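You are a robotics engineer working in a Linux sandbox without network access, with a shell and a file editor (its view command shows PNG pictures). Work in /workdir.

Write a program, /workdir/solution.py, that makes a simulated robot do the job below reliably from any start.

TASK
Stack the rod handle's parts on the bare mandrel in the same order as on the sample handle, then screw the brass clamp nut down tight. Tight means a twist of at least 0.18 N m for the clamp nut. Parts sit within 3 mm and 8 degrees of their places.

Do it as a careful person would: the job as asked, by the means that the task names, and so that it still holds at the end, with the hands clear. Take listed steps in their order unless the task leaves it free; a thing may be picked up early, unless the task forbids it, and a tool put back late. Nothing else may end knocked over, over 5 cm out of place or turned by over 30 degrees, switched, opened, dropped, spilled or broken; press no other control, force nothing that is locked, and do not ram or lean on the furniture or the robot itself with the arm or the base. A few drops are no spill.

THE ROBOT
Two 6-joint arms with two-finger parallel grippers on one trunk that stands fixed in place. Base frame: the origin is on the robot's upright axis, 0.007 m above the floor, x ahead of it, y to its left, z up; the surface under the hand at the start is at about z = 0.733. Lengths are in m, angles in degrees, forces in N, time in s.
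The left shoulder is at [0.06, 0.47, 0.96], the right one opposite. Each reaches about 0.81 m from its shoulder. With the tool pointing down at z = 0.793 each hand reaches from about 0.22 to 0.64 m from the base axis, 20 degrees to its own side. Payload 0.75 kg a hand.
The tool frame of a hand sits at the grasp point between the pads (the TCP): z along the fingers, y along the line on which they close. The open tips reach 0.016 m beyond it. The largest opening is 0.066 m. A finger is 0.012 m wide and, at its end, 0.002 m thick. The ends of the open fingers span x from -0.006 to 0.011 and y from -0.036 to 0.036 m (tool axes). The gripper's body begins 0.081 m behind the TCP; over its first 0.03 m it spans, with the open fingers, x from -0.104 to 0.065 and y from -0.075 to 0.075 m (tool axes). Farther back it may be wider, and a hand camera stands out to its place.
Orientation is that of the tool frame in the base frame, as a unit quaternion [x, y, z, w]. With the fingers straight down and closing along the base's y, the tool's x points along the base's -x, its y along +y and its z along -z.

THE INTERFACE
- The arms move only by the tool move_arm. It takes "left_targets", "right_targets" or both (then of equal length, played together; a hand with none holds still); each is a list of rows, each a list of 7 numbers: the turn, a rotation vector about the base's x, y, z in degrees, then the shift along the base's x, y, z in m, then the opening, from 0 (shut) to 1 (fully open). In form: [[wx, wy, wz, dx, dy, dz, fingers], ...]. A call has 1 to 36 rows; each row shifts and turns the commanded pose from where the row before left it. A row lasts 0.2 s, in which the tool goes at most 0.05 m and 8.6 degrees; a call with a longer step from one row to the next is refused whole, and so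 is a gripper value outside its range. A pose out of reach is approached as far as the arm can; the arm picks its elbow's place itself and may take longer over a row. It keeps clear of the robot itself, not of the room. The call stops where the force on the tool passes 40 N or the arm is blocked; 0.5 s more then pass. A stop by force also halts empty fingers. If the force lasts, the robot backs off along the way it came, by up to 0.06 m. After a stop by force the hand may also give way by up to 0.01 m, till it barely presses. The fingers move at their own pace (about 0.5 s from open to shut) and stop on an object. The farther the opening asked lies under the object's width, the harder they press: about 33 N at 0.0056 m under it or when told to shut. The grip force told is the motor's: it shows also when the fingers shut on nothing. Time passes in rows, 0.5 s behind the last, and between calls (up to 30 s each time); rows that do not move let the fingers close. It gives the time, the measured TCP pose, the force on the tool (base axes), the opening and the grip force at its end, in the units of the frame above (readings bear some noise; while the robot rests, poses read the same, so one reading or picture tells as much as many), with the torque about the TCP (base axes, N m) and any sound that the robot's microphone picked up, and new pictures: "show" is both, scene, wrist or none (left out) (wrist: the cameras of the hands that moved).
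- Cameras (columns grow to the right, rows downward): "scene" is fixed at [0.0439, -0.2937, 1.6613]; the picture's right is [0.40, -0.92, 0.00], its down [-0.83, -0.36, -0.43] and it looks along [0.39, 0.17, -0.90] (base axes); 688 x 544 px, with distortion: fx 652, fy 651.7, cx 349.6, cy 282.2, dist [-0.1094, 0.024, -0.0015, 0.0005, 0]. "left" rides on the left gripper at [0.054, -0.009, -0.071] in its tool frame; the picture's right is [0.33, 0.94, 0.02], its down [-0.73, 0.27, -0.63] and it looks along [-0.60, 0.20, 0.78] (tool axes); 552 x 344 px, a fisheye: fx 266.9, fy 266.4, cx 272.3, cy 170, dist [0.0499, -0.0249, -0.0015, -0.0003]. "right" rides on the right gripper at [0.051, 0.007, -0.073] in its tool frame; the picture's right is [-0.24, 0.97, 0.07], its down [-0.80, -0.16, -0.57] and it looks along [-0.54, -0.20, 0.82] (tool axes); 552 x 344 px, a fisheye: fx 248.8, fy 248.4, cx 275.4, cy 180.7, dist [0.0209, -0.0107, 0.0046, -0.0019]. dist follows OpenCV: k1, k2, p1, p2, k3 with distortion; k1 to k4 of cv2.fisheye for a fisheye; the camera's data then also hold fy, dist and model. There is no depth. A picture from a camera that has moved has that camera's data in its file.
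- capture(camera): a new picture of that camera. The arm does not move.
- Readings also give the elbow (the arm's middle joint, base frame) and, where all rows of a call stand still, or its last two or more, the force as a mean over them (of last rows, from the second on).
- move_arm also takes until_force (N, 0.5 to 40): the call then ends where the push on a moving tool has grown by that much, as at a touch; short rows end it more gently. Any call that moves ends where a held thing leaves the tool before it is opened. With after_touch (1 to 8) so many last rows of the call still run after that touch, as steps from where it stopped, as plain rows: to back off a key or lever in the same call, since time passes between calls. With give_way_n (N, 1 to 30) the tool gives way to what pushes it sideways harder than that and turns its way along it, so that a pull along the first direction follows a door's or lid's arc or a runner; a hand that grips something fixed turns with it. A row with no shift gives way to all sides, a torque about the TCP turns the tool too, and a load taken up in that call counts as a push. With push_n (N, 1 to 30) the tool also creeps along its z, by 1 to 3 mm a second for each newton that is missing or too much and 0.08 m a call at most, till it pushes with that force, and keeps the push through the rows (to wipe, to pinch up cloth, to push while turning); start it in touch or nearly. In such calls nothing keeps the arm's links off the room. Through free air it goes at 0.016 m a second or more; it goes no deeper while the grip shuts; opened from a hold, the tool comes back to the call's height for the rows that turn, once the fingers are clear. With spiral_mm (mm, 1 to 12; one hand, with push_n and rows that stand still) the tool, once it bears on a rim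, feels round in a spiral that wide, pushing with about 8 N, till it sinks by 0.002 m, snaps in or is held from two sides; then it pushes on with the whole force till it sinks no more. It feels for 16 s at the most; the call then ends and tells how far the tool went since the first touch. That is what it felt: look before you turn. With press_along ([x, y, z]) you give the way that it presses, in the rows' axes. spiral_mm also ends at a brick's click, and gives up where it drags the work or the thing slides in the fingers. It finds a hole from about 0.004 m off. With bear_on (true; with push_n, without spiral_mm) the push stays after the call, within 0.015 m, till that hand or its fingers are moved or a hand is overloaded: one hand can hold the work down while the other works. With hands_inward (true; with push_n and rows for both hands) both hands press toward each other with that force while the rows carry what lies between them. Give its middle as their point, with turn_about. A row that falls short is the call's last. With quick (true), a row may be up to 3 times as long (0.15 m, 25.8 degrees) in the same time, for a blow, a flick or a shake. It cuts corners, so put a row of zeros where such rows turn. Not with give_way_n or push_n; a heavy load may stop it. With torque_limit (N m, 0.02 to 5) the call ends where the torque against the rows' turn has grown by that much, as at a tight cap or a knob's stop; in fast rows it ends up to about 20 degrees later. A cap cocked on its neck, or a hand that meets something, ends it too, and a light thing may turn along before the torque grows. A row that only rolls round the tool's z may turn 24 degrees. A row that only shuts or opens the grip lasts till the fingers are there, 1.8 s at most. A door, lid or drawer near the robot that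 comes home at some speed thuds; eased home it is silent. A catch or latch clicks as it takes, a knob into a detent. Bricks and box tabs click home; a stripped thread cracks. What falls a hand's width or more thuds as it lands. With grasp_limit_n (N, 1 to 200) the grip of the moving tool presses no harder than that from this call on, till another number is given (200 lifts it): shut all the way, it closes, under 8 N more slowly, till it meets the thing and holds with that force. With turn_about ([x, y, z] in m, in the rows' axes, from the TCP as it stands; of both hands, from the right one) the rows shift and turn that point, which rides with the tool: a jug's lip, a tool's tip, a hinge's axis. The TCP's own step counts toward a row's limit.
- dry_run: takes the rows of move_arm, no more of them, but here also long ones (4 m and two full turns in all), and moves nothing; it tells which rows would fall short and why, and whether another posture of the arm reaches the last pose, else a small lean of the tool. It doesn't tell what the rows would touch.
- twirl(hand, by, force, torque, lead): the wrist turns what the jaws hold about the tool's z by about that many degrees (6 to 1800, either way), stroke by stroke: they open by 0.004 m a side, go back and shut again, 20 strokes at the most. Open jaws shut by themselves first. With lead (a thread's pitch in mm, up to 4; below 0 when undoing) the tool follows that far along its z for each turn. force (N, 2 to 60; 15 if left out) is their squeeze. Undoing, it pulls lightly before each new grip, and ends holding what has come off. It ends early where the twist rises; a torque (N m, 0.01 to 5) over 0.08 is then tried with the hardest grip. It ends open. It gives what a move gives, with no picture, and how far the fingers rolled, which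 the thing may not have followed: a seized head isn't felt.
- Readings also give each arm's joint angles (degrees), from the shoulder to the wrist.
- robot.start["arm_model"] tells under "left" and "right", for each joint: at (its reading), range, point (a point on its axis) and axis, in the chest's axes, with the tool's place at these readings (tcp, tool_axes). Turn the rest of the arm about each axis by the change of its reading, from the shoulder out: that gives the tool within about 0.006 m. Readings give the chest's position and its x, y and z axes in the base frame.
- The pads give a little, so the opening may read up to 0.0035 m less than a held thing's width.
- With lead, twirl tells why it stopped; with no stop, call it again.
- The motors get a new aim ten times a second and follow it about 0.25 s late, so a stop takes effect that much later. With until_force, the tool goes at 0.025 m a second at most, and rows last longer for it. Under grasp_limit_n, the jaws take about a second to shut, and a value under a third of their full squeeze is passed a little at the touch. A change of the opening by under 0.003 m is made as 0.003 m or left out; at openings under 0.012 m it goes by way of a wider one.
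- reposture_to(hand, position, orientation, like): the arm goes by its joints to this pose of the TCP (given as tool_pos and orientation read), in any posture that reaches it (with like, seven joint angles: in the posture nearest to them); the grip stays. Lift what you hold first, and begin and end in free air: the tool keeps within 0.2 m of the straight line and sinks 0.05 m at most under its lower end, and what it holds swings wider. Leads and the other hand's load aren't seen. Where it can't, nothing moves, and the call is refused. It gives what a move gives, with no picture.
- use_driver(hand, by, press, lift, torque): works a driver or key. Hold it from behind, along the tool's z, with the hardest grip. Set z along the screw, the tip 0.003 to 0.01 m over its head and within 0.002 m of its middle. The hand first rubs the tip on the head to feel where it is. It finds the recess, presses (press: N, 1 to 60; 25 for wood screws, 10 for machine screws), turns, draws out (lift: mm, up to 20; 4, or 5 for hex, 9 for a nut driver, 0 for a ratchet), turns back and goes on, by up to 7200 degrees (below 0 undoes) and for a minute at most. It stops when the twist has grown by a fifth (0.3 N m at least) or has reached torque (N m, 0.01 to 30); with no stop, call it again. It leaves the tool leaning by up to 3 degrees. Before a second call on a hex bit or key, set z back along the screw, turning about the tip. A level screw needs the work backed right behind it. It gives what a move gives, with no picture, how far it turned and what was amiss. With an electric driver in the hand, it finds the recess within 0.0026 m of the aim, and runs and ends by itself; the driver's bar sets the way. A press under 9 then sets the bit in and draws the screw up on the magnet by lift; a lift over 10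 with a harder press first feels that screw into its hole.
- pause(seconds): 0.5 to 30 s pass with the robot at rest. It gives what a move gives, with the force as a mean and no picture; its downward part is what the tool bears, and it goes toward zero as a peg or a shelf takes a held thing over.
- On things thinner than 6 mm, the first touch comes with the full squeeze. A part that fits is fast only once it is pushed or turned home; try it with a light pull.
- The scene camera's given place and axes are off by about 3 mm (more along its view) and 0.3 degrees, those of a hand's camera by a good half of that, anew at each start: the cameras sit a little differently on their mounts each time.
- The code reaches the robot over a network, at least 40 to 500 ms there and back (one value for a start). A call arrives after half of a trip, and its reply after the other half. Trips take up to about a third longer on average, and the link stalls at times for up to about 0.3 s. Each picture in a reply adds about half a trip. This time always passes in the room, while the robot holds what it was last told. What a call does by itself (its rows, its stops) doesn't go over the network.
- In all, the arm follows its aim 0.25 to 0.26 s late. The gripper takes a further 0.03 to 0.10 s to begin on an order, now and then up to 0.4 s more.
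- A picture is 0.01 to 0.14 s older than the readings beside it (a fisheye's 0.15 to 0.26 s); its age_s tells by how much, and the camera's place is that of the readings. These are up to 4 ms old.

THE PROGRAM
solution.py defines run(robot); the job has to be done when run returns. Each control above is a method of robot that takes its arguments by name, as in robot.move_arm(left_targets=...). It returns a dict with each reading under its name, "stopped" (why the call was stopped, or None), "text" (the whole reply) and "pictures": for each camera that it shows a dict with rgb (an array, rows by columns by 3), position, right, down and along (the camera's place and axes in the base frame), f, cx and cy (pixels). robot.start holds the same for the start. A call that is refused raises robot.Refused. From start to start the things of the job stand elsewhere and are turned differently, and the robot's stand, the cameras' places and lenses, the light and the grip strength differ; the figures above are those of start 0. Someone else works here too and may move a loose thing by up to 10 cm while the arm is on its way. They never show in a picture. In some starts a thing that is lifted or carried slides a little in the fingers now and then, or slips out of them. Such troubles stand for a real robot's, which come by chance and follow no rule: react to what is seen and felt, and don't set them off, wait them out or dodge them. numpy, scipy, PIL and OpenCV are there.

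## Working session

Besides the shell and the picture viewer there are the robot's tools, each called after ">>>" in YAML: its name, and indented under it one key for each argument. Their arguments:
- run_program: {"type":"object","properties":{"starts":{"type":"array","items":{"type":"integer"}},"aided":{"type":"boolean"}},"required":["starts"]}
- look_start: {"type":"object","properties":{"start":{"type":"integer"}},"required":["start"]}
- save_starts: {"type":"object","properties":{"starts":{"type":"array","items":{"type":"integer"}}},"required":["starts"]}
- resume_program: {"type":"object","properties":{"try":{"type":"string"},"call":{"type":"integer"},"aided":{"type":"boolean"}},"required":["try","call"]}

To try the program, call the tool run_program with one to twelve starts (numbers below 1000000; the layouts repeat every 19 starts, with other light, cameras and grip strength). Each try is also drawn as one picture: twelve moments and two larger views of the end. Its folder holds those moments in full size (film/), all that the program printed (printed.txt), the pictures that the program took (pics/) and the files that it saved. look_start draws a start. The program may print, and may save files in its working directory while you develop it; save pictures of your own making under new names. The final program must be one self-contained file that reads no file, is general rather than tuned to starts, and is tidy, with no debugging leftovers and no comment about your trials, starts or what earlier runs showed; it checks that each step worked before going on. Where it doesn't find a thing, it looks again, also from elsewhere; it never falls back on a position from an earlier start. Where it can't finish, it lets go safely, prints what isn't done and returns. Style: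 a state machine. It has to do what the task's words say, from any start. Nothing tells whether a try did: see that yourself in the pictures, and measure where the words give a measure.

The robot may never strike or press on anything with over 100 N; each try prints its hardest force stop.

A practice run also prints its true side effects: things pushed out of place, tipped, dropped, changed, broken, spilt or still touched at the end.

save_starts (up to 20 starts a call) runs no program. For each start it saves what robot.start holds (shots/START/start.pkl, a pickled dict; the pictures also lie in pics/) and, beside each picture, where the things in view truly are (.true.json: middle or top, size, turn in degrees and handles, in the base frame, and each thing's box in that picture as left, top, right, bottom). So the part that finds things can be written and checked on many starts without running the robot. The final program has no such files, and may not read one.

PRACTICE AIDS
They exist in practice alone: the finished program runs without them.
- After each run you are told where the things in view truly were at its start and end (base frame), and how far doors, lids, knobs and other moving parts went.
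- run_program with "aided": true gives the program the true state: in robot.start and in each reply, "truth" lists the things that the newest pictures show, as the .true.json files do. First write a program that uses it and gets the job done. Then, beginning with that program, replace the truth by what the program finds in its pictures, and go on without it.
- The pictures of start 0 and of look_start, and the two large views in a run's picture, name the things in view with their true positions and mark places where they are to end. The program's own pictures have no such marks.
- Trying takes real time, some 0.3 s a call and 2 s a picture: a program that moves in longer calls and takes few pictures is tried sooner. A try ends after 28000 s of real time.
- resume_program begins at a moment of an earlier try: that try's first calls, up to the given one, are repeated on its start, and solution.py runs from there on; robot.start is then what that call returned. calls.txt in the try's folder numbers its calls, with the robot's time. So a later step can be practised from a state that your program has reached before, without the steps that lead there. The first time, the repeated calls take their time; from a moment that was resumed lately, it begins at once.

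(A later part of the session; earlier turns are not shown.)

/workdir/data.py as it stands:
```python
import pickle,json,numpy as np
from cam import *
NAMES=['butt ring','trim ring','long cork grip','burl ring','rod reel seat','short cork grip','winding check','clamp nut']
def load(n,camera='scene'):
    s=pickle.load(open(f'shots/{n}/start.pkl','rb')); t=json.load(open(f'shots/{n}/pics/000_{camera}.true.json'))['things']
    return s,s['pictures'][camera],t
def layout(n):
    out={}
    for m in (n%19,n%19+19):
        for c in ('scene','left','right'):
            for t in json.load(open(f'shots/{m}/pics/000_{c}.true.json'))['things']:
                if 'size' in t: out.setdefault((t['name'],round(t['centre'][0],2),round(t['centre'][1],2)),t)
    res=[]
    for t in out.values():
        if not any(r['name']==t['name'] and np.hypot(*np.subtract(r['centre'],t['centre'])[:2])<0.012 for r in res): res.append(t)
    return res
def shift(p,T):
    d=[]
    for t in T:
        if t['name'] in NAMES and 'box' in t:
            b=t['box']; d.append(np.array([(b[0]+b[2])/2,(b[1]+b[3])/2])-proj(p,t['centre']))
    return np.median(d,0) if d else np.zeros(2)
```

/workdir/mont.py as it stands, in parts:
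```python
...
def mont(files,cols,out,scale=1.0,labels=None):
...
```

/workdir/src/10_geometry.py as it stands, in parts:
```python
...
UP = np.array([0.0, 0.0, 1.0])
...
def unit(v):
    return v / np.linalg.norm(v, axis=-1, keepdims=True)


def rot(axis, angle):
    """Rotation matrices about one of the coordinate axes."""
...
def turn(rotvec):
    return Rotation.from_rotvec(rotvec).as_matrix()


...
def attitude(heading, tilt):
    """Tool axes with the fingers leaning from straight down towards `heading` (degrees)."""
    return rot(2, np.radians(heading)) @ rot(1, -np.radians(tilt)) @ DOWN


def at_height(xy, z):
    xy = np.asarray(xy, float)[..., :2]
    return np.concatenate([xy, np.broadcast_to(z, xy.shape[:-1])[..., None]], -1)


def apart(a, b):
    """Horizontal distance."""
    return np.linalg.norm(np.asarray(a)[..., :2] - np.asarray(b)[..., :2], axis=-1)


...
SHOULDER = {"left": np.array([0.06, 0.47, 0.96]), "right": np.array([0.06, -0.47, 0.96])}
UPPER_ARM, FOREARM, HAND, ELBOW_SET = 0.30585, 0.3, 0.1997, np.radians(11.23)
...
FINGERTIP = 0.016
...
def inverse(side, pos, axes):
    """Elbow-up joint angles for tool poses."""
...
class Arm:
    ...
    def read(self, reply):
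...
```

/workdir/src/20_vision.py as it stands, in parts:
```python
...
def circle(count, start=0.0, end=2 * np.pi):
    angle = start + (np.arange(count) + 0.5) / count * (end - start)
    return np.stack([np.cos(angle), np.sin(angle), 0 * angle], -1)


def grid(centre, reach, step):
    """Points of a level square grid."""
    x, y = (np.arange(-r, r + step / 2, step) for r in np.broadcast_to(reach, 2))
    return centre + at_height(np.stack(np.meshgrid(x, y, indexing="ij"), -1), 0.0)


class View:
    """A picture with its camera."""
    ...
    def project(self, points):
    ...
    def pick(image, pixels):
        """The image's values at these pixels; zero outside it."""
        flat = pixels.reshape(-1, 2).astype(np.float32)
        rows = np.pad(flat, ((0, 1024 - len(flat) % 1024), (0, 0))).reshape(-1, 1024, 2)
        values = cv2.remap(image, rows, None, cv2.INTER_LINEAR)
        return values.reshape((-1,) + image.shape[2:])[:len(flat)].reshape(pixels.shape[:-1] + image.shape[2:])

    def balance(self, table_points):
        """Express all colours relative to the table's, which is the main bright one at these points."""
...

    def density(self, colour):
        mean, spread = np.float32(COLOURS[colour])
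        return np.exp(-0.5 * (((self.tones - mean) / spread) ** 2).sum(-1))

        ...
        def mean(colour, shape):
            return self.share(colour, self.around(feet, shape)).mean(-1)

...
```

```bash
cd /workdir && cat > src/30_room.py <<'EOF'


# ---------------------------------------------------------------- free space

REACH = 0.596  # of the wrist from the shoulder, with the elbow still bent a little
SHELF_FRONT, SHELF_TOP = 0.187, 0.835  # the robot's own shelf, which overhangs the table
BENCH, BENCH_REACH = np.array([0.39, 0.0, 0.0]), (0.3, 0.5)
CELL, LAYER = 0.004, 0.015


def hand_balls(opening):
    """Spheres (x, y, z, radius) in the tool frame that cover the hand; the first six are its fingertips."""
    half = opening * 500
    finger = [(0, 1, 10, 6), (1, 3, -2, 8), (2, 7, -18, 12), (2, 14, -38, 18), (0, 20, -62, 24)]
    balls = [(x, side * (half + y), z, r) for x, y, z, r in finger for side in (-1, 1)]
    balls += [(x, y, -92, 20) for x in (-12, 12) for y in (-58, -30, 30, 58)]
    balls += [(0, 0, -105, 34), (0, 0, -140, 36), (0, 0, -190, 42), (52, 0, -84, 17), (-93, 0, -118, 33), (-50, 0, -125, 26)]
    return np.array(balls) / 1000


def within_reach(side, pos, axes):
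    """The tool axes, leaned outwards as far as it takes to reach `pos`."""
    for _ in range(90):
        if np.linalg.norm(pos - HAND * axes[:, 2] - SHOULDER[side]) <= REACH:
            break
        axes = turn(unit(np.cross(axes[:, 2], pos - SHOULDER[side])) * np.radians(1)) @ axes
    return axes


def comfortable(side, pos, axes):
    q = np.degrees(inverse(side, pos, axes))
    near = np.linalg.norm(pos - HAND * axes[..., 2] - SHOULDER[side], axis=-1) < REACH - 0.014
    return near & (q[..., 1] < 66) & (abs(q[..., 3]) < 75) & (q[..., 4] > 20) & (q[..., 4] < 122) & (abs(q[..., 5]) < 160)


def bearing(side, pos):
    return np.degrees(np.arctan2(*(pos - SHOULDER[side])[1::-1]))


class Room:
    """What stands in the hand's way: known upright cylinders, and whatever else hides the table."""

    def __init__(self, view, table, posts):
        self.table = table
        self.posts = np.array(posts)  # x, y, radius, top
        self.cells = grid(BENCH + table * UP, BENCH_REACH, CELL)
        bare = view.bare()
        self.elbow_room = distance_transform_edt(view.pick(bare, view.project(self.cells)) > 0, CELL)
        for x, y, radius, top in self.posts:
            rims = np.concatenate([circle(16) * (radius + 0.007) + [x, y, z] for z in (table, top)])
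            cv2.fillConvexPoly(bare, cv2.convexHull(view.project(rims).round().astype(np.int32)), 1)
        columns = self.cells[:, :, None] + np.arange(7)[:, None] * LAYER * UP
        solid = np.logical_and.accumulate(view.pick(bare, view.project(columns)) == 0, axis=2)
        self.clutter = distance_transform_edt(~np.pad(solid, ((0, 0), (0, 0), (0, 6))), (CELL, CELL, LAYER))

    def safety(self, side, pos, axes, opening, target):
        """For tool poses: the gap to the known things other than `target`, and the gap to the clutter."""
        balls = hand_balls(opening)
        centres = pos[..., None, :] + balls[:, :3] @ np.swapaxes(axes, -1, -2)
        q = inverse(side, pos, axes)
        forearm = (rot(2, q[..., 0]) @ rot(1, q[..., 1] + q[..., 2] - np.pi / 2))[..., None, :, 0]
        wrist = (pos - HAND * axes[..., 2])[..., None, :]
        centres = np.concatenate([centres, wrist - forearm * np.arange(0.04, 0.25, 0.04)[:, None]], -2)
        radii = np.concatenate([balls[:, 3], np.full(6, 0.036)])
        posts = self.posts[(apart(self.posts, target) > 0.018) | (self.posts[:, 3] > self.table + 0.1)]
        beside = np.concatenate([apart(centres[..., None, :], posts) - posts[:, 2], centres[..., :1] - SHELF_FRONT], -1)
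        over = centres[..., 2:] - np.append(posts[:, 3], SHELF_TOP)
        gap = np.hypot(np.maximum(beside, 0), np.maximum(over, 0)) + np.minimum(np.maximum(beside, over), 0)
        gap = gap.min(-1) - radii
        gap[..., :6] *= 2  # the fingertips are guided more closely than the rest
        index = np.round((centres - self.cells[0, 0]) / (CELL, CELL, LAYER)).astype(int)
        index = np.clip(index, 0, np.array(self.clutter.shape) - 1)
        return gap.min(-1), (self.clutter[tuple(np.moveaxis(index, -1, 0))] - radii).min(-1)

    def grasp(self, side, foot, opening, tilts):
        """The best way for this hand to put its fingertips round `foot`: (merit, gap, heading, tilt)."""
        ways = [(bearing(side, foot) + swing, tilt) for swing in range(-150, 151, 10) for tilt in tilts]
        axes = np.array([attitude(*way) for way in ways])
        pos = foot - FINGERTIP * axes[..., 2]
        gap, loose = self.safety(side, pos, axes, opening, foot)
        swing, tilt = (np.array(ways) - [bearing(side, foot), 0]).T
        merit = np.minimum(gap, 0.03) + 0.4 * (np.clip(loose, -0.02, 0.03) - 0.03) - 2e-5 * abs(swing) - 1.5e-4 * abs(tilt - tilts[0])
        merit[~comfortable(side, pos, axes)] = -1
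        best = merit.argmax()
        return merit[best], gap[best], *ways[best]
EOF
python - <<'EOF'
s=open('/workdir/src/20_vision.py').read()
s=s.replace('''    def density(self''','''    def bare(self):
        """A mask of the pixels that show the table itself, lit or in shade."""
        light, red, blue = np.moveaxis(cv2.blur(self.tones, (3, 3)), -1, 0)
        mask = (np.hypot(red, blue) < 0.04 + 0.07 * np.maximum(-light, 0)) & (light > -0.7)
        return cv2.medianBlur(mask.astype(np.uint8), 5)

    def density(self''')
open('/workdir/src/20_vision.py','w').write(s)
EOF
cat > t.py <<'EOF'
from data import *; from lib import *; import time; from mont import mont
ims=[]
for n in range(19):
    s,p,T=load(n); v=View(p); z0=T[0]['foot_top_z'][0]; T=layout(n)
    v.balance(grid(np.array([0.37,-0.05,0.74]),(0.15,0.25),0.01))
    if n in (0,2,3,7,9,11,14,16,18):
        im=p['rgb'][...,::-1].copy(); b=v.bare()>0; im[b]=im[b]*[0.6,1,0.6]
        for z in (0.835,): 
            for u in v.project(np.array([[SHELF_FRONT,y,z] for y in np.arange(-0.4,0.4,0.02)])): cv2.circle(im,tuple(u.astype(int)),1,(0,0,255),-1)
        ims.append(im)
    v.bare=lambda: np.ones(p['rgb'].shape[:2],np.uint8)
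    posts=[]
    for t in T:
        x,y=t['centre'][:2]; h=t['size'][2]+z0
        if t['name']=='mandrel stand': posts+=[(x,y,0.049,z0+0.021),(x,y,0.015,h)]; M=np.array([x,y,h])
        elif t['name']=='sample rod handle': posts+=[(x,y,0.045,z0+0.02),(x,y,0.015,h)]
        elif t['name'] in NAMES+['water bottle']: posts+=[(x,y,t['size'][0]/2,h)]
    room=Room(v,z0,posts); room.clutter[:]=1
    side=min(SHOULDER,key=lambda h:apart(SHOULDER[h],M))
    tilt=next(t for t in range(0,40) if np.linalg.norm(M+0.04*UP-(HAND+FINGERTIP)*attitude(bearing(side,M),t)[:,2]-SHOULDER[side])<REACH-0.008)
    o=[]
    for t in T:
        if t['name'] not in NAMES: continue
        f=at_height(t['centre'],z0); g=room.grasp(side,f,t['size'][0]+0.016,[tilt])
        if g[0]>0.012: o.append(f'{g[1]*1000:.0f}')
        else:
            b=max((room.grasp(h,f,t['size'][0]+0.016,[0,10,20,30,40,-10,-20])+(h,) for h in SHOULDER))
            o.append(f"[{t['name'][:5]} {f[0]:.2f} {f[1]:.2f}: {g[1]*1000 if g[0]>-1 else -99:.0f}>{b[1]*1000:.0f}{b[4][0]}{b[3]}]")
    print(n,side[0],tilt,' '.join(o))
mont(ims,3,'v/a.png',0.68)
EOF
python t.py
```

```text
0 r 10 [butt  0.22 -0.18: 13>30r30] 18 35 21 54 35 30 30 [burl  0.27 0.12: -99>33l30] 23 32
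1 r 23 33 16 30 24 44 31 26 [short 0.48 0.05: -99>17l20] 31 31 51
2 l 0 [butt  0.32 0.19: 10>12l10] [trim  0.20 -0.01: -17>-1r10] [long  0.40 -0.22: -99>30r0] [burl  0.35 -0.21: -99>33r0] [trim  0.40 0.01: 9>20r-20] [rod r 0.34 -0.07: -99>30r0] [trim  0.28 -0.17: -99>36r-10] [short 0.25 0.17: -0>27l-20] [burl  0.31 -0.13: -99>40r0] 16 [clamp 0.41 -0.09: -99>31r-10]
3 l 0 18 15 [long  0.40 -0.02: -99>27r0] 27 [trim  0.33 0.01: -0>23r-10] [rod r 0.36 -0.07: -99>32r0] [trim  0.23 0.10: 13>13l0] [short 0.22 -0.03: 7>35r20] [burl  0.35 -0.18: -99>50r0] 15 [clamp 0.29 -0.10: -99>31r0]
4 l 0 [butt  0.37 -0.04: -99>32r0] [trim  0.24 0.26: 2>29l-20] 12 27 [trim  0.33 -0.11: -99>32r0] 26 [trim  0.38 0.27: 10>24l-20] 18 [burl  0.45 0.15: -11>9l-20] [windi 0.38 -0.11: -99>31r0] [clamp 0.37 0.02: 10>25r0]
5 l 4 24 30 [long  0.49 -0.08: -99>33r10] 31 [trim  0.50 -0.13: -99>32r0] [rod r 0.33 -0.20: -99>78r0] 32 31 [burl  0.39 -0.08: -99>31r0] 32 [clamp 0.45 -0.06: -99>33r10]
6 l 0 [butt  0.54 -0.02: -99>33r30] 17 [long  0.45 -0.12: -99>47r0] [burl  0.43 -0.03: -99>33r0] 38 28 24 41 22 [windi 0.37 -0.12: -99>30r10] [clamp 0.35 -0.06: -99>32r0]
7 r 17 [butt  0.26 -0.01: 10>30l-10] 24 41 24 31 31 30 31 23 35 38
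8 l 0 [butt  0.48 -0.08: -99>32r0] 32 [long  0.32 -0.09: -99>30r0] [burl  0.39 -0.08: -99>30r-20] [trim  0.46 -0.21: -99>62r0] [rod r 0.46 0.02: -99>18r40] [trim  0.41 -0.11: -99>30r0] 32 26 31 30
9 l 0 [butt  0.49 0.08: 1>11l20] [trim  0.37 -0.04: -99>32r0] [long  0.49 0.04: -99>33r30] 15 [trim  0.48 -0.02: -99>30r10] [rod r 0.40 -0.13: -99>43r0] 45 [short 0.52 0.16: -4>3l20] [burl  0.53 -0.09: -99>40r10] [windi 0.36 -0.16: -99>34r10] [clamp 0.43 -0.08: -99>35r-10]
10 r 0 [butt  0.24 0.07: 7>27l20] [trim  0.20 0.02: -14>14l20] 32 [burl  0.31 0.12: -99>36l0] 20 [rod r 0.36 0.04: -99>36l0] 22 [short 0.24 0.22: -99>32l20] 18 [windi 0.36 0.09: -99>30l0] [clamp 0.21 -0.04: 0>24l20]
11 l 11 38 [trim  0.44 -0.18: -99>39r0] 25 24 [trim  0.36 -0.19: -99>32r0] [rod r 0.39 -0.08: -99>32r0] 25 30 23 [windi 0.33 -0.15: -99>33r0] [clamp 0.48 -0.06: -99>33r20]
12 l 0 [butt  0.44 -0.16: -99>31r-10] 20 [long  0.36 -0.20: -99>29r10] [burl  0.37 -0.14: -99>29r0] 38 [rod r 0.42 -0.21: -99>32r20] [trim  0.46 -0.09: -99>41r0] 28 29 [windi 0.31 -0.09: -99>34r0] [clamp 0.38 -0.09: -99>37r0]
13 l 0 [butt  0.23 0.08: -3>18r20] [trim  0.34 -0.20: -99>32r0] [long  0.28 -0.11: -99>31r10] 14 [trim  0.22 0.23: -3>21l20] 14 [trim  0.41 -0.05: -99>53r0] [short 0.44 0.22: -2>15l-20] 18 [windi 0.22 -0.06: -3>9r10] [clamp 0.33 -0.14: -99>33r0]
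14 l 0 [butt  0.49 0.12: -4>30l40] [trim  0.33 0.20: 10>14l-10] [long  0.34 -0.10: -99>31r0] [burl  0.38 -0.06: -99>22r10] [trim  0.39 -0.18: -99>33r0] [rod r 0.26 -0.07: 9>24r-10] [trim  0.34 -0.25: -99>66r0] 21 25 21 [clamp 0.42 -0.01: -99>21l-20]
15 r 0 31 [trim  0.22 0.00: -1>1l10] [long  0.22 -0.09: 3>10r10] 34 20 36 30 [short 0.32 0.15: -99>23l30] [burl  0.28 0.08: -99>23l0] [windi 0.44 0.05: -99>4r20] 19
16 l 2 [butt  0.27 -0.09: -99>26r-10] 33 [long  0.39 -0.06: -99>24r-20] [burl  0.24 -0.13: -99>21r-20] [trim  0.25 0.05: -1>27l-20] [rod r 0.38 -0.17: -99>32r0] [trim  0.24 -0.20: -99>31r30] 21 32 30 [clamp 0.31 -0.14: -99>33r0]
17 r 10 22 [trim  0.39 0.15: -99>29l10] 45 46 28 31 32 32 26 35 39
18 l 0 [butt  0.31 -0.09: -99>31r0] 21 [long  0.30 -0.14: -99>32r-10] [burl  0.23 0.04: -3>23r30] 22 [rod r 0.24 -0.18: -99>24r-20] [trim  0.36 -0.17: -99>33r0] 18 [burl  0.36 -0.04: -99>32r10] [windi 0.41 -0.05: -99>31r0] 21
```

View /workdir/v/a.png

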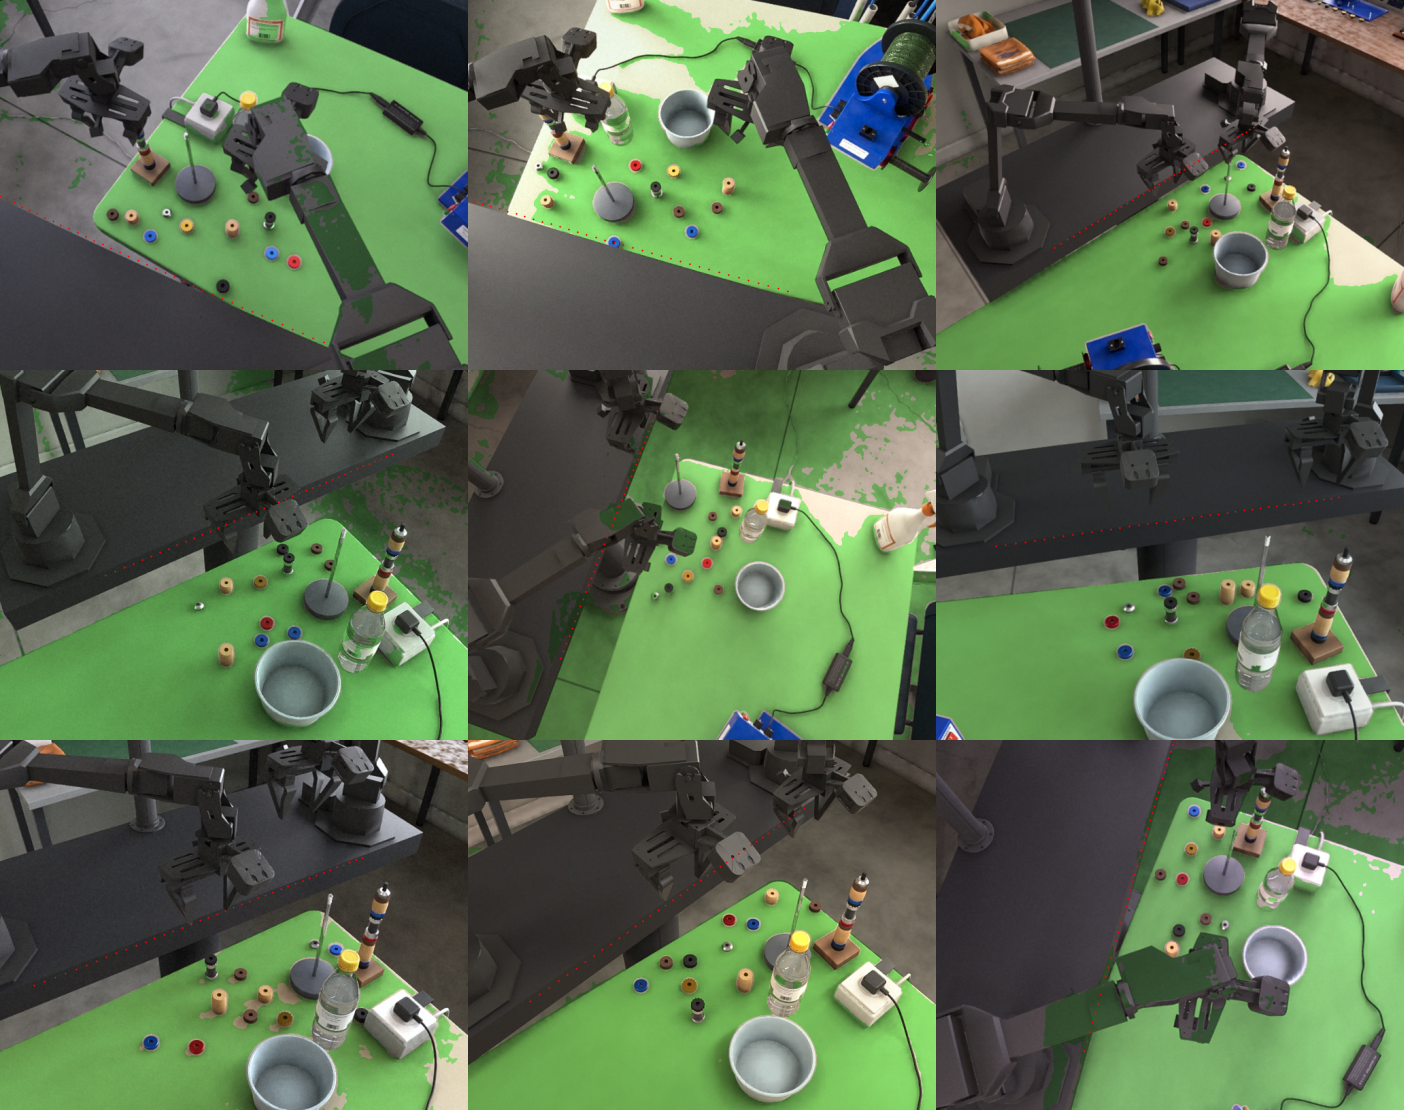

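```bash
cd /workdir && cat > t2.py <<'EOF'
from data import *; from lib import *
xs=np.arange(0.14,0.21,0.002); zs=np.arange(0.74,0.87,0.003); S=np.zeros((len(xs),len(zs)))
for n in range(39):
    s,p,T=load(n); v=View(p); d=shift(p,T); g=np.log(cv2.GaussianBlur(v.rgb.mean(-1),(0,0),1.2)+12)
    m=np.hypot(cv2.Sobel(g,cv2.CV_32F,1,0),cv2.Sobel(g,cv2.CV_32F,0,1))
    X=np.stack(np.meshgrid(xs,np.arange(-0.35,0.3,0.01),zs,indexing='ij'),-1)
    e=np.median(v.pick(m,v.project(X)+d),1); S+=np.sqrt(e)
    if p['position'][0]<0.2: print(n,[(round(z,3),round(xs[e[:,i].argmax()],3)) for i,z in enumerate(zs) if i in(20,27,33)])
for i,z in enumerate(zs): print(round(z,3),round(xs[S[:,i].argmax()],3),round(S[:,i].max(),1),end=' | ')
EOF
python t2.py
```

```text
0 [(np.float64(0.8), np.float64(0.184)), (np.float64(0.821), np.float64(0.18)), (np.float64(0.839), np.float64(0.178))]
2 [(np.float64(0.8), np.float64(0.182)), (np.float64(0.821), np.float64(0.18)), (np.float64(0.839), np.float64(0.176))]
12 [(np.float64(0.8), np.float64(0.18)), (np.float64(0.821), np.float64(0.178)), (np.float64(0.839), np.float64(0.176))]
15 [(np.float64(0.8), np.float64(0.178)), (np.float64(0.821), np.float64(0.178)), (np.float64(0.839), np.float64(0.176))]
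19 [(np.float64(0.8), np.float64(0.178)), (np.float64(0.821), np.float64(0.178)), (np.float64(0.839), np.float64(0.176))]
31 [(np.float64(0.8), np.float64(0.176)), (np.float64(0.821), np.float64(0.176)), (np.float64(0.839), np.float64(0.176))]
38 [(np.float64(0.8), np.float64(0.18)), (np.float64(0.821), np.float64(0.178)), (np.float64(0.839), np.float64(0.178))]
0.74 0.164 19.2 | 0.743 0.164 20.0 | 0.746 0.166 20.7 | 0.749 0.166 21.5 | 0.752 0.168 22.1 | 0.755 0.168 23.2 | 0.758 0.17 24.3 | 0.761 0.17 25.8 | 0.764 0.172 28.0 | 0.767 0.174 30.3 | 0.77 0.176 31.8 | 0.773 0.176 32.7 | 0.776 0.178 33.2 | 0.779 0.18 32.1 | 0.782 0.182 28.7 | 0.785 0.182 26.5 | 0.788 0.182 24.6 | 0.791 0.184 23.1 | 0.794 0.184 22.1 | 0.797 0.186 20.4 | 0.8 0.186 19.3 | 0.803 0.188 18.4 | 0.806 0.19 17.7 | 0.809 0.19 17.4 | 0.812 0.192 17.0 | 0.815 0.192 16.8 | 0.818 0.194 16.5 | 0.821 0.194 16.2 | 0.824 0.196 15.9 | 0.827 0.176 16.7 | 0.83 0.176 19.5 | 0.833 0.176 22.4 | 0.836 0.176 23.3 | 0.839 0.178 22.2 | 0.842 0.178 19.8 | 0.845 0.178 17.1 | 0.848 0.178 15.2 | 0.851 0.204 15.2 | 0.854 0.206 15.4 | 0.857 0.208 15.5 | 0.86 0.208 15.3 | 0.863 0.208 14.8 | 0.866 0.208 14.8 | 0.869 0.208 14.8 | 
```

```bash
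cd /workdir && ls -la . src runs && cat head.py src/10_geometry.py
```

```text
.:
total 88
drwxr-xr-x  8 agent agent  4096 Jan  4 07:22 .
drwxr-xr-x 22 root  root   4096 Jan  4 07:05 ..
-rw-r--r--  1 agent agent  1982 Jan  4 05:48 cam.py
-rw-r--r--  1 agent agent  1067 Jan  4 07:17 data.py
-rw-r--r--  1 agent agent   901 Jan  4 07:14 dev.py
-rw-r--r--  1 agent agent  1492 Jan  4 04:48 dump.py
-rw-r--r--  1 agent agent  2132 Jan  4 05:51 explib.py
-rw-r--r--  1 agent agent   166 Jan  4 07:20 head.py
-rw-r--r--  1 agent agent  1370 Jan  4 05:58 kin.py
-rw-r--r--  1 agent agent   165 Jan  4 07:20 lib.py
-rw-r--r--  1 agent agent   628 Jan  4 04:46 mont.py
drwxr-xr-x  2 agent agent  4096 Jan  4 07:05 pics
drwxr-xr-x 13 agent agent  4096 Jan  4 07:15 runs
drwxr-xr-x 41 agent agent  4096 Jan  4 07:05 shots
-rw-r--r--  1 agent agent 10964 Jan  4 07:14 solution.py
drwxr-xr-x  2 agent agent  4096 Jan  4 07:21 src
drwxr-xr-x  3 agent agent  4096 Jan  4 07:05 start0
-rw-r--r--  1 agent agent  1719 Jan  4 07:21 t.py
-rw-r--r--  1 agent agent   689 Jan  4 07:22 t2.py
drwxr-xr-x  2 agent agent  4096 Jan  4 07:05 v

runs:
total 52
drwxr-xr-x 13 agent agent 4096 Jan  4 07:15 .
drwxr-xr-x  8 agent agent 4096 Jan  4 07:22 ..
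drwxr-xr-x  3 agent agent 4096 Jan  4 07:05 002_start11
drwxr-xr-x  2 agent agent 4096 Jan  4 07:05 004_start0
drwxr-xr-x  2 agent agent 4096 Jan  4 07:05 005_start15
drwxr-xr-x  2 agent agent 4096 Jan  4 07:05 006_start15
drwxr-xr-x  2 agent agent 4096 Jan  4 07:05 007_start8
drwxr-xr-x  2 agent agent 4096 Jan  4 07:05 008_start8
drwxr-xr-x  2 agent agent 4096 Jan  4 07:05 009_start8
drwxr-xr-x  4 agent agent 4096 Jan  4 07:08 010_start8
drwxr-xr-x  4 agent agent 4096 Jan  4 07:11 011_start8
drwxr-xr-x  4 agent agent 4096 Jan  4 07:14 012_start8
drwxr-xr-x  4 agent agent 4096 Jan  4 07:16 013_start8

src:
total 36
drwxr-xr-x 2 agent agent 4096 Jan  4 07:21 .
drwxr-xr-x 8 agent agent 4096 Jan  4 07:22 ..
-rw-r--r-- 1 agent agent 6412 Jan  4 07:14 10_geometry.py
-rw-r--r-- 1 agent agent 9422 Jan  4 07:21 20_vision.py
-rw-r--r-- 1 agent agent 4801 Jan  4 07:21 30_room.py
import cv2
import numpy as np
from scipy.ndimage import distance_transform_edt
from scipy.optimize import least_squares
from scipy.spatial.transform import Rotation

# ---------------------------------------------------------------- geometry

UP = np.array([0.0, 0.0, 1.0])
DOWN = np.diag([-1.0, 1.0, -1.0])


def unit(v):
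    return v / np.linalg.norm(v, axis=-1, keepdims=True)


def rot(axis, angle):
    """Rotation matrices about one of the coordinate axes."""
    angle = np.asarray(angle, float)
    m = np.zeros(angle.shape + (3, 3))
    i, j = (axis + 1) % 3, (axis + 2) % 3
    m[..., axis, axis] = 1
    m[..., i, i] = m[..., j, j] = np.cos(angle)
    m[..., j, i] = np.sin(angle)
    m[..., i, j] = -np.sin(angle)
    return m


def turn(rotvec):
    return Rotation.from_rotvec(rotvec).as_matrix()


def rotvec(matrix):
    return Rotation.from_matrix(matrix).as_rotvec()


def attitude(heading, tilt):
    """Tool axes with the fingers leaning from straight down towards `heading` (degrees)."""
    return rot(2, np.radians(heading)) @ rot(1, -np.radians(tilt)) @ DOWN


def at_height(xy, z):
    xy = np.asarray(xy, float)[..., :2]
    return np.concatenate([xy, np.broadcast_to(z, xy.shape[:-1])[..., None]], -1)


def apart(a, b):
    """Horizontal distance."""
    return np.linalg.norm(np.asarray(a)[..., :2] - np.asarray(b)[..., :2], axis=-1)


# ---------------------------------------------------------------- arms

SHOULDER = {"left": np.array([0.06, 0.47, 0.96]), "right": np.array([0.06, -0.47, 0.96])}
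UPPER_ARM, FOREARM, HAND, ELBOW_SET = 0.30585, 0.3, 0.1997, np.radians(11.23)
TOOL_IN_WRIST = np.array([[0, 0, 1.0], [0, 1, 0], [-1, 0, 0]])
JOINT_PLAY = np.radians([0.22, 2.3, 0.8, 0.25, 0.4, 0.4])  # command travel that friction swallows
FINGERTIP = 0.016
WIDEST = 0.066


def forward(side, q):
    """Tool position and axes for joint angles."""
    swing = rot(2, q[..., 0])
    upper = swing @ rot(1, q[..., 1] + ELBOW_SET)
    fore = swing @ rot(1, q[..., 1] + q[..., 2] - np.pi / 2)
    hand = fore @ rot(0, q[..., 3]) @ rot(1, q[..., 4]) @ rot(0, q[..., 5])
    tcp = SHOULDER[side] + UPPER_ARM * upper[..., 2] + FOREARM * fore[..., 0] + HAND * hand[..., 0]
    return tcp, hand @ TOOL_IN_WRIST


def inverse(side, pos, axes):
    """Elbow-up joint angles for tool poses."""
    wrist = pos - HAND * axes[..., 2] - SHOULDER[side]
    swing = np.arctan2(wrist[..., 1], wrist[..., 0])
    cos_bend = ((wrist**2).sum(-1) - UPPER_ARM**2 - FOREARM**2) / (2 * UPPER_ARM * FOREARM)
    bend = np.arccos(np.clip(cos_bend, -1, 1))
    lean = np.arctan2(np.hypot(wrist[..., 0], wrist[..., 1]), wrist[..., 2])
    lean = lean - np.arctan2(FOREARM * np.sin(bend), UPPER_ARM + FOREARM * np.cos(bend))
    fore = rot(2, swing) @ rot(1, lean + bend - np.pi / 2)
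    m = np.swapaxes(fore, -1, -2) @ axes @ TOOL_IN_WRIST.T
    return np.stack([swing, lean - ELBOW_SET, bend + ELBOW_SET,
                     np.arctan2(m[..., 1, 0], -m[..., 2, 0]),
                     np.arccos(np.clip(m[..., 0, 0], -1, 1)),
                     np.arctan2(m[..., 0, 1], m[..., 0, 2])], -1)


class Arm:
    """One arm: follows its commanded pose and allows for the friction in its joints."""

    def __init__(self, robot, side):
        self.robot, self.side = robot, side
        self.read(robot.start)
        self.aim, self.aim_axes = self.pos.copy(), DOWN.copy()
        self.opening = WIDEST
        self.slack = np.zeros(6)

    def read(self, reply):
        side = self.side
        self.reply = reply
        self.pos = np.array(reply[f"{side}_tool_pos"])
        self.axes = Rotation.from_quat(reply[f"{side}_orientation"]).as_matrix()
        self.width = reply[f"{side}_grip_width"]
        mirror = np.array([-1, 1, 1, -1, 1, -1]) if side == "left" else 1
        self.q = np.radians(np.delete(reply[f"{side}_joint angles"], 2)) * mirror

    def trace(self, poses):
        """The commanded poses, one for each row, that lead through `poses`."""
        pos, axes, out = self.aim, self.aim_axes, []
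        for goal, goal_axes, step in poses:
            spin = rotvec(goal_axes @ axes.T)
            n = int(max(1, np.ceil(np.linalg.norm(goal - pos) / step),
                        np.ceil(np.degrees(np.linalg.norm(spin)) / 8)))
            out += [(pos + (goal - pos) * k / n, turn(spin * k / n) @ axes) for k in range(1, n + 1)]
            pos, axes = goal, goal_axes
        return out

    def foresee(self, rows):
        """Where the tool will come to rest after these rows, and the slack left in each joint."""
        aims = inverse(self.side, np.array([self.aim] + [r[0] for r in rows]),
                       np.array([self.aim_axes] + [r[1] for r in rows]))
        slack = self.slack
        for change in np.diff(aims, axis=0):
            slack = np.clip(slack + change, -JOINT_PLAY / 2, JOINT_PLAY / 2)
        q = self.q + aims[-1] - aims[0] - (slack - self.slack)
        return self.pos + forward(self.side, q)[0] - forward(self.side, self.q)[0], slack

    def play(self, rows, look=False, **options):
        """Send rows to the robot. Returns why it stopped, or None."""
        self.slack = self.foresee(rows)[1]
        rows = rows + [rows[-1]] * look
        while rows:
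            batch, rows = rows[:36], rows[36:]
            targets = []
            for pos, axes in batch:
                step = [*np.degrees(rotvec(axes @ self.aim_axes.T)), *(pos - self.aim)]
                targets.append([float(v) for v in step] + [self.opening / WIDEST])
                self.aim, self.aim_axes = pos, axes
            shown = {"show": "wrist"} if look and not rows else {}
            self.read(self.robot.move_arm(**{f"{self.side}_targets": targets}, **shown, **options))
            if self.reply["stopped"]:
                self.aim, self.aim_axes, self.slack = self.pos.copy(), self.axes.copy(), np.zeros(6)
                return self.reply["stopped"]
        return None

    def go(self, goal, axes=None, via=(), step=0.03, **options):
        """Move so that the reading, not merely the command, ends at `goal`."""
        axes = self.aim_axes if axes is None else axes
        aim = self.aim + goal - self.pos
        for _ in range(8):
            rows = self.trace([*via, (aim, axes, step)])
            aim = aim + 0.8 * (goal - self.foresee(rows)[0])
        return self.play(rows, **options)

    def stay(self, rows=1, **options):
        return self.play([(self.aim, self.aim_axes)] * rows, **options)

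    def grip(self, opening, **options):
        self.opening = float(opening)
        return self.stay(**options)
```

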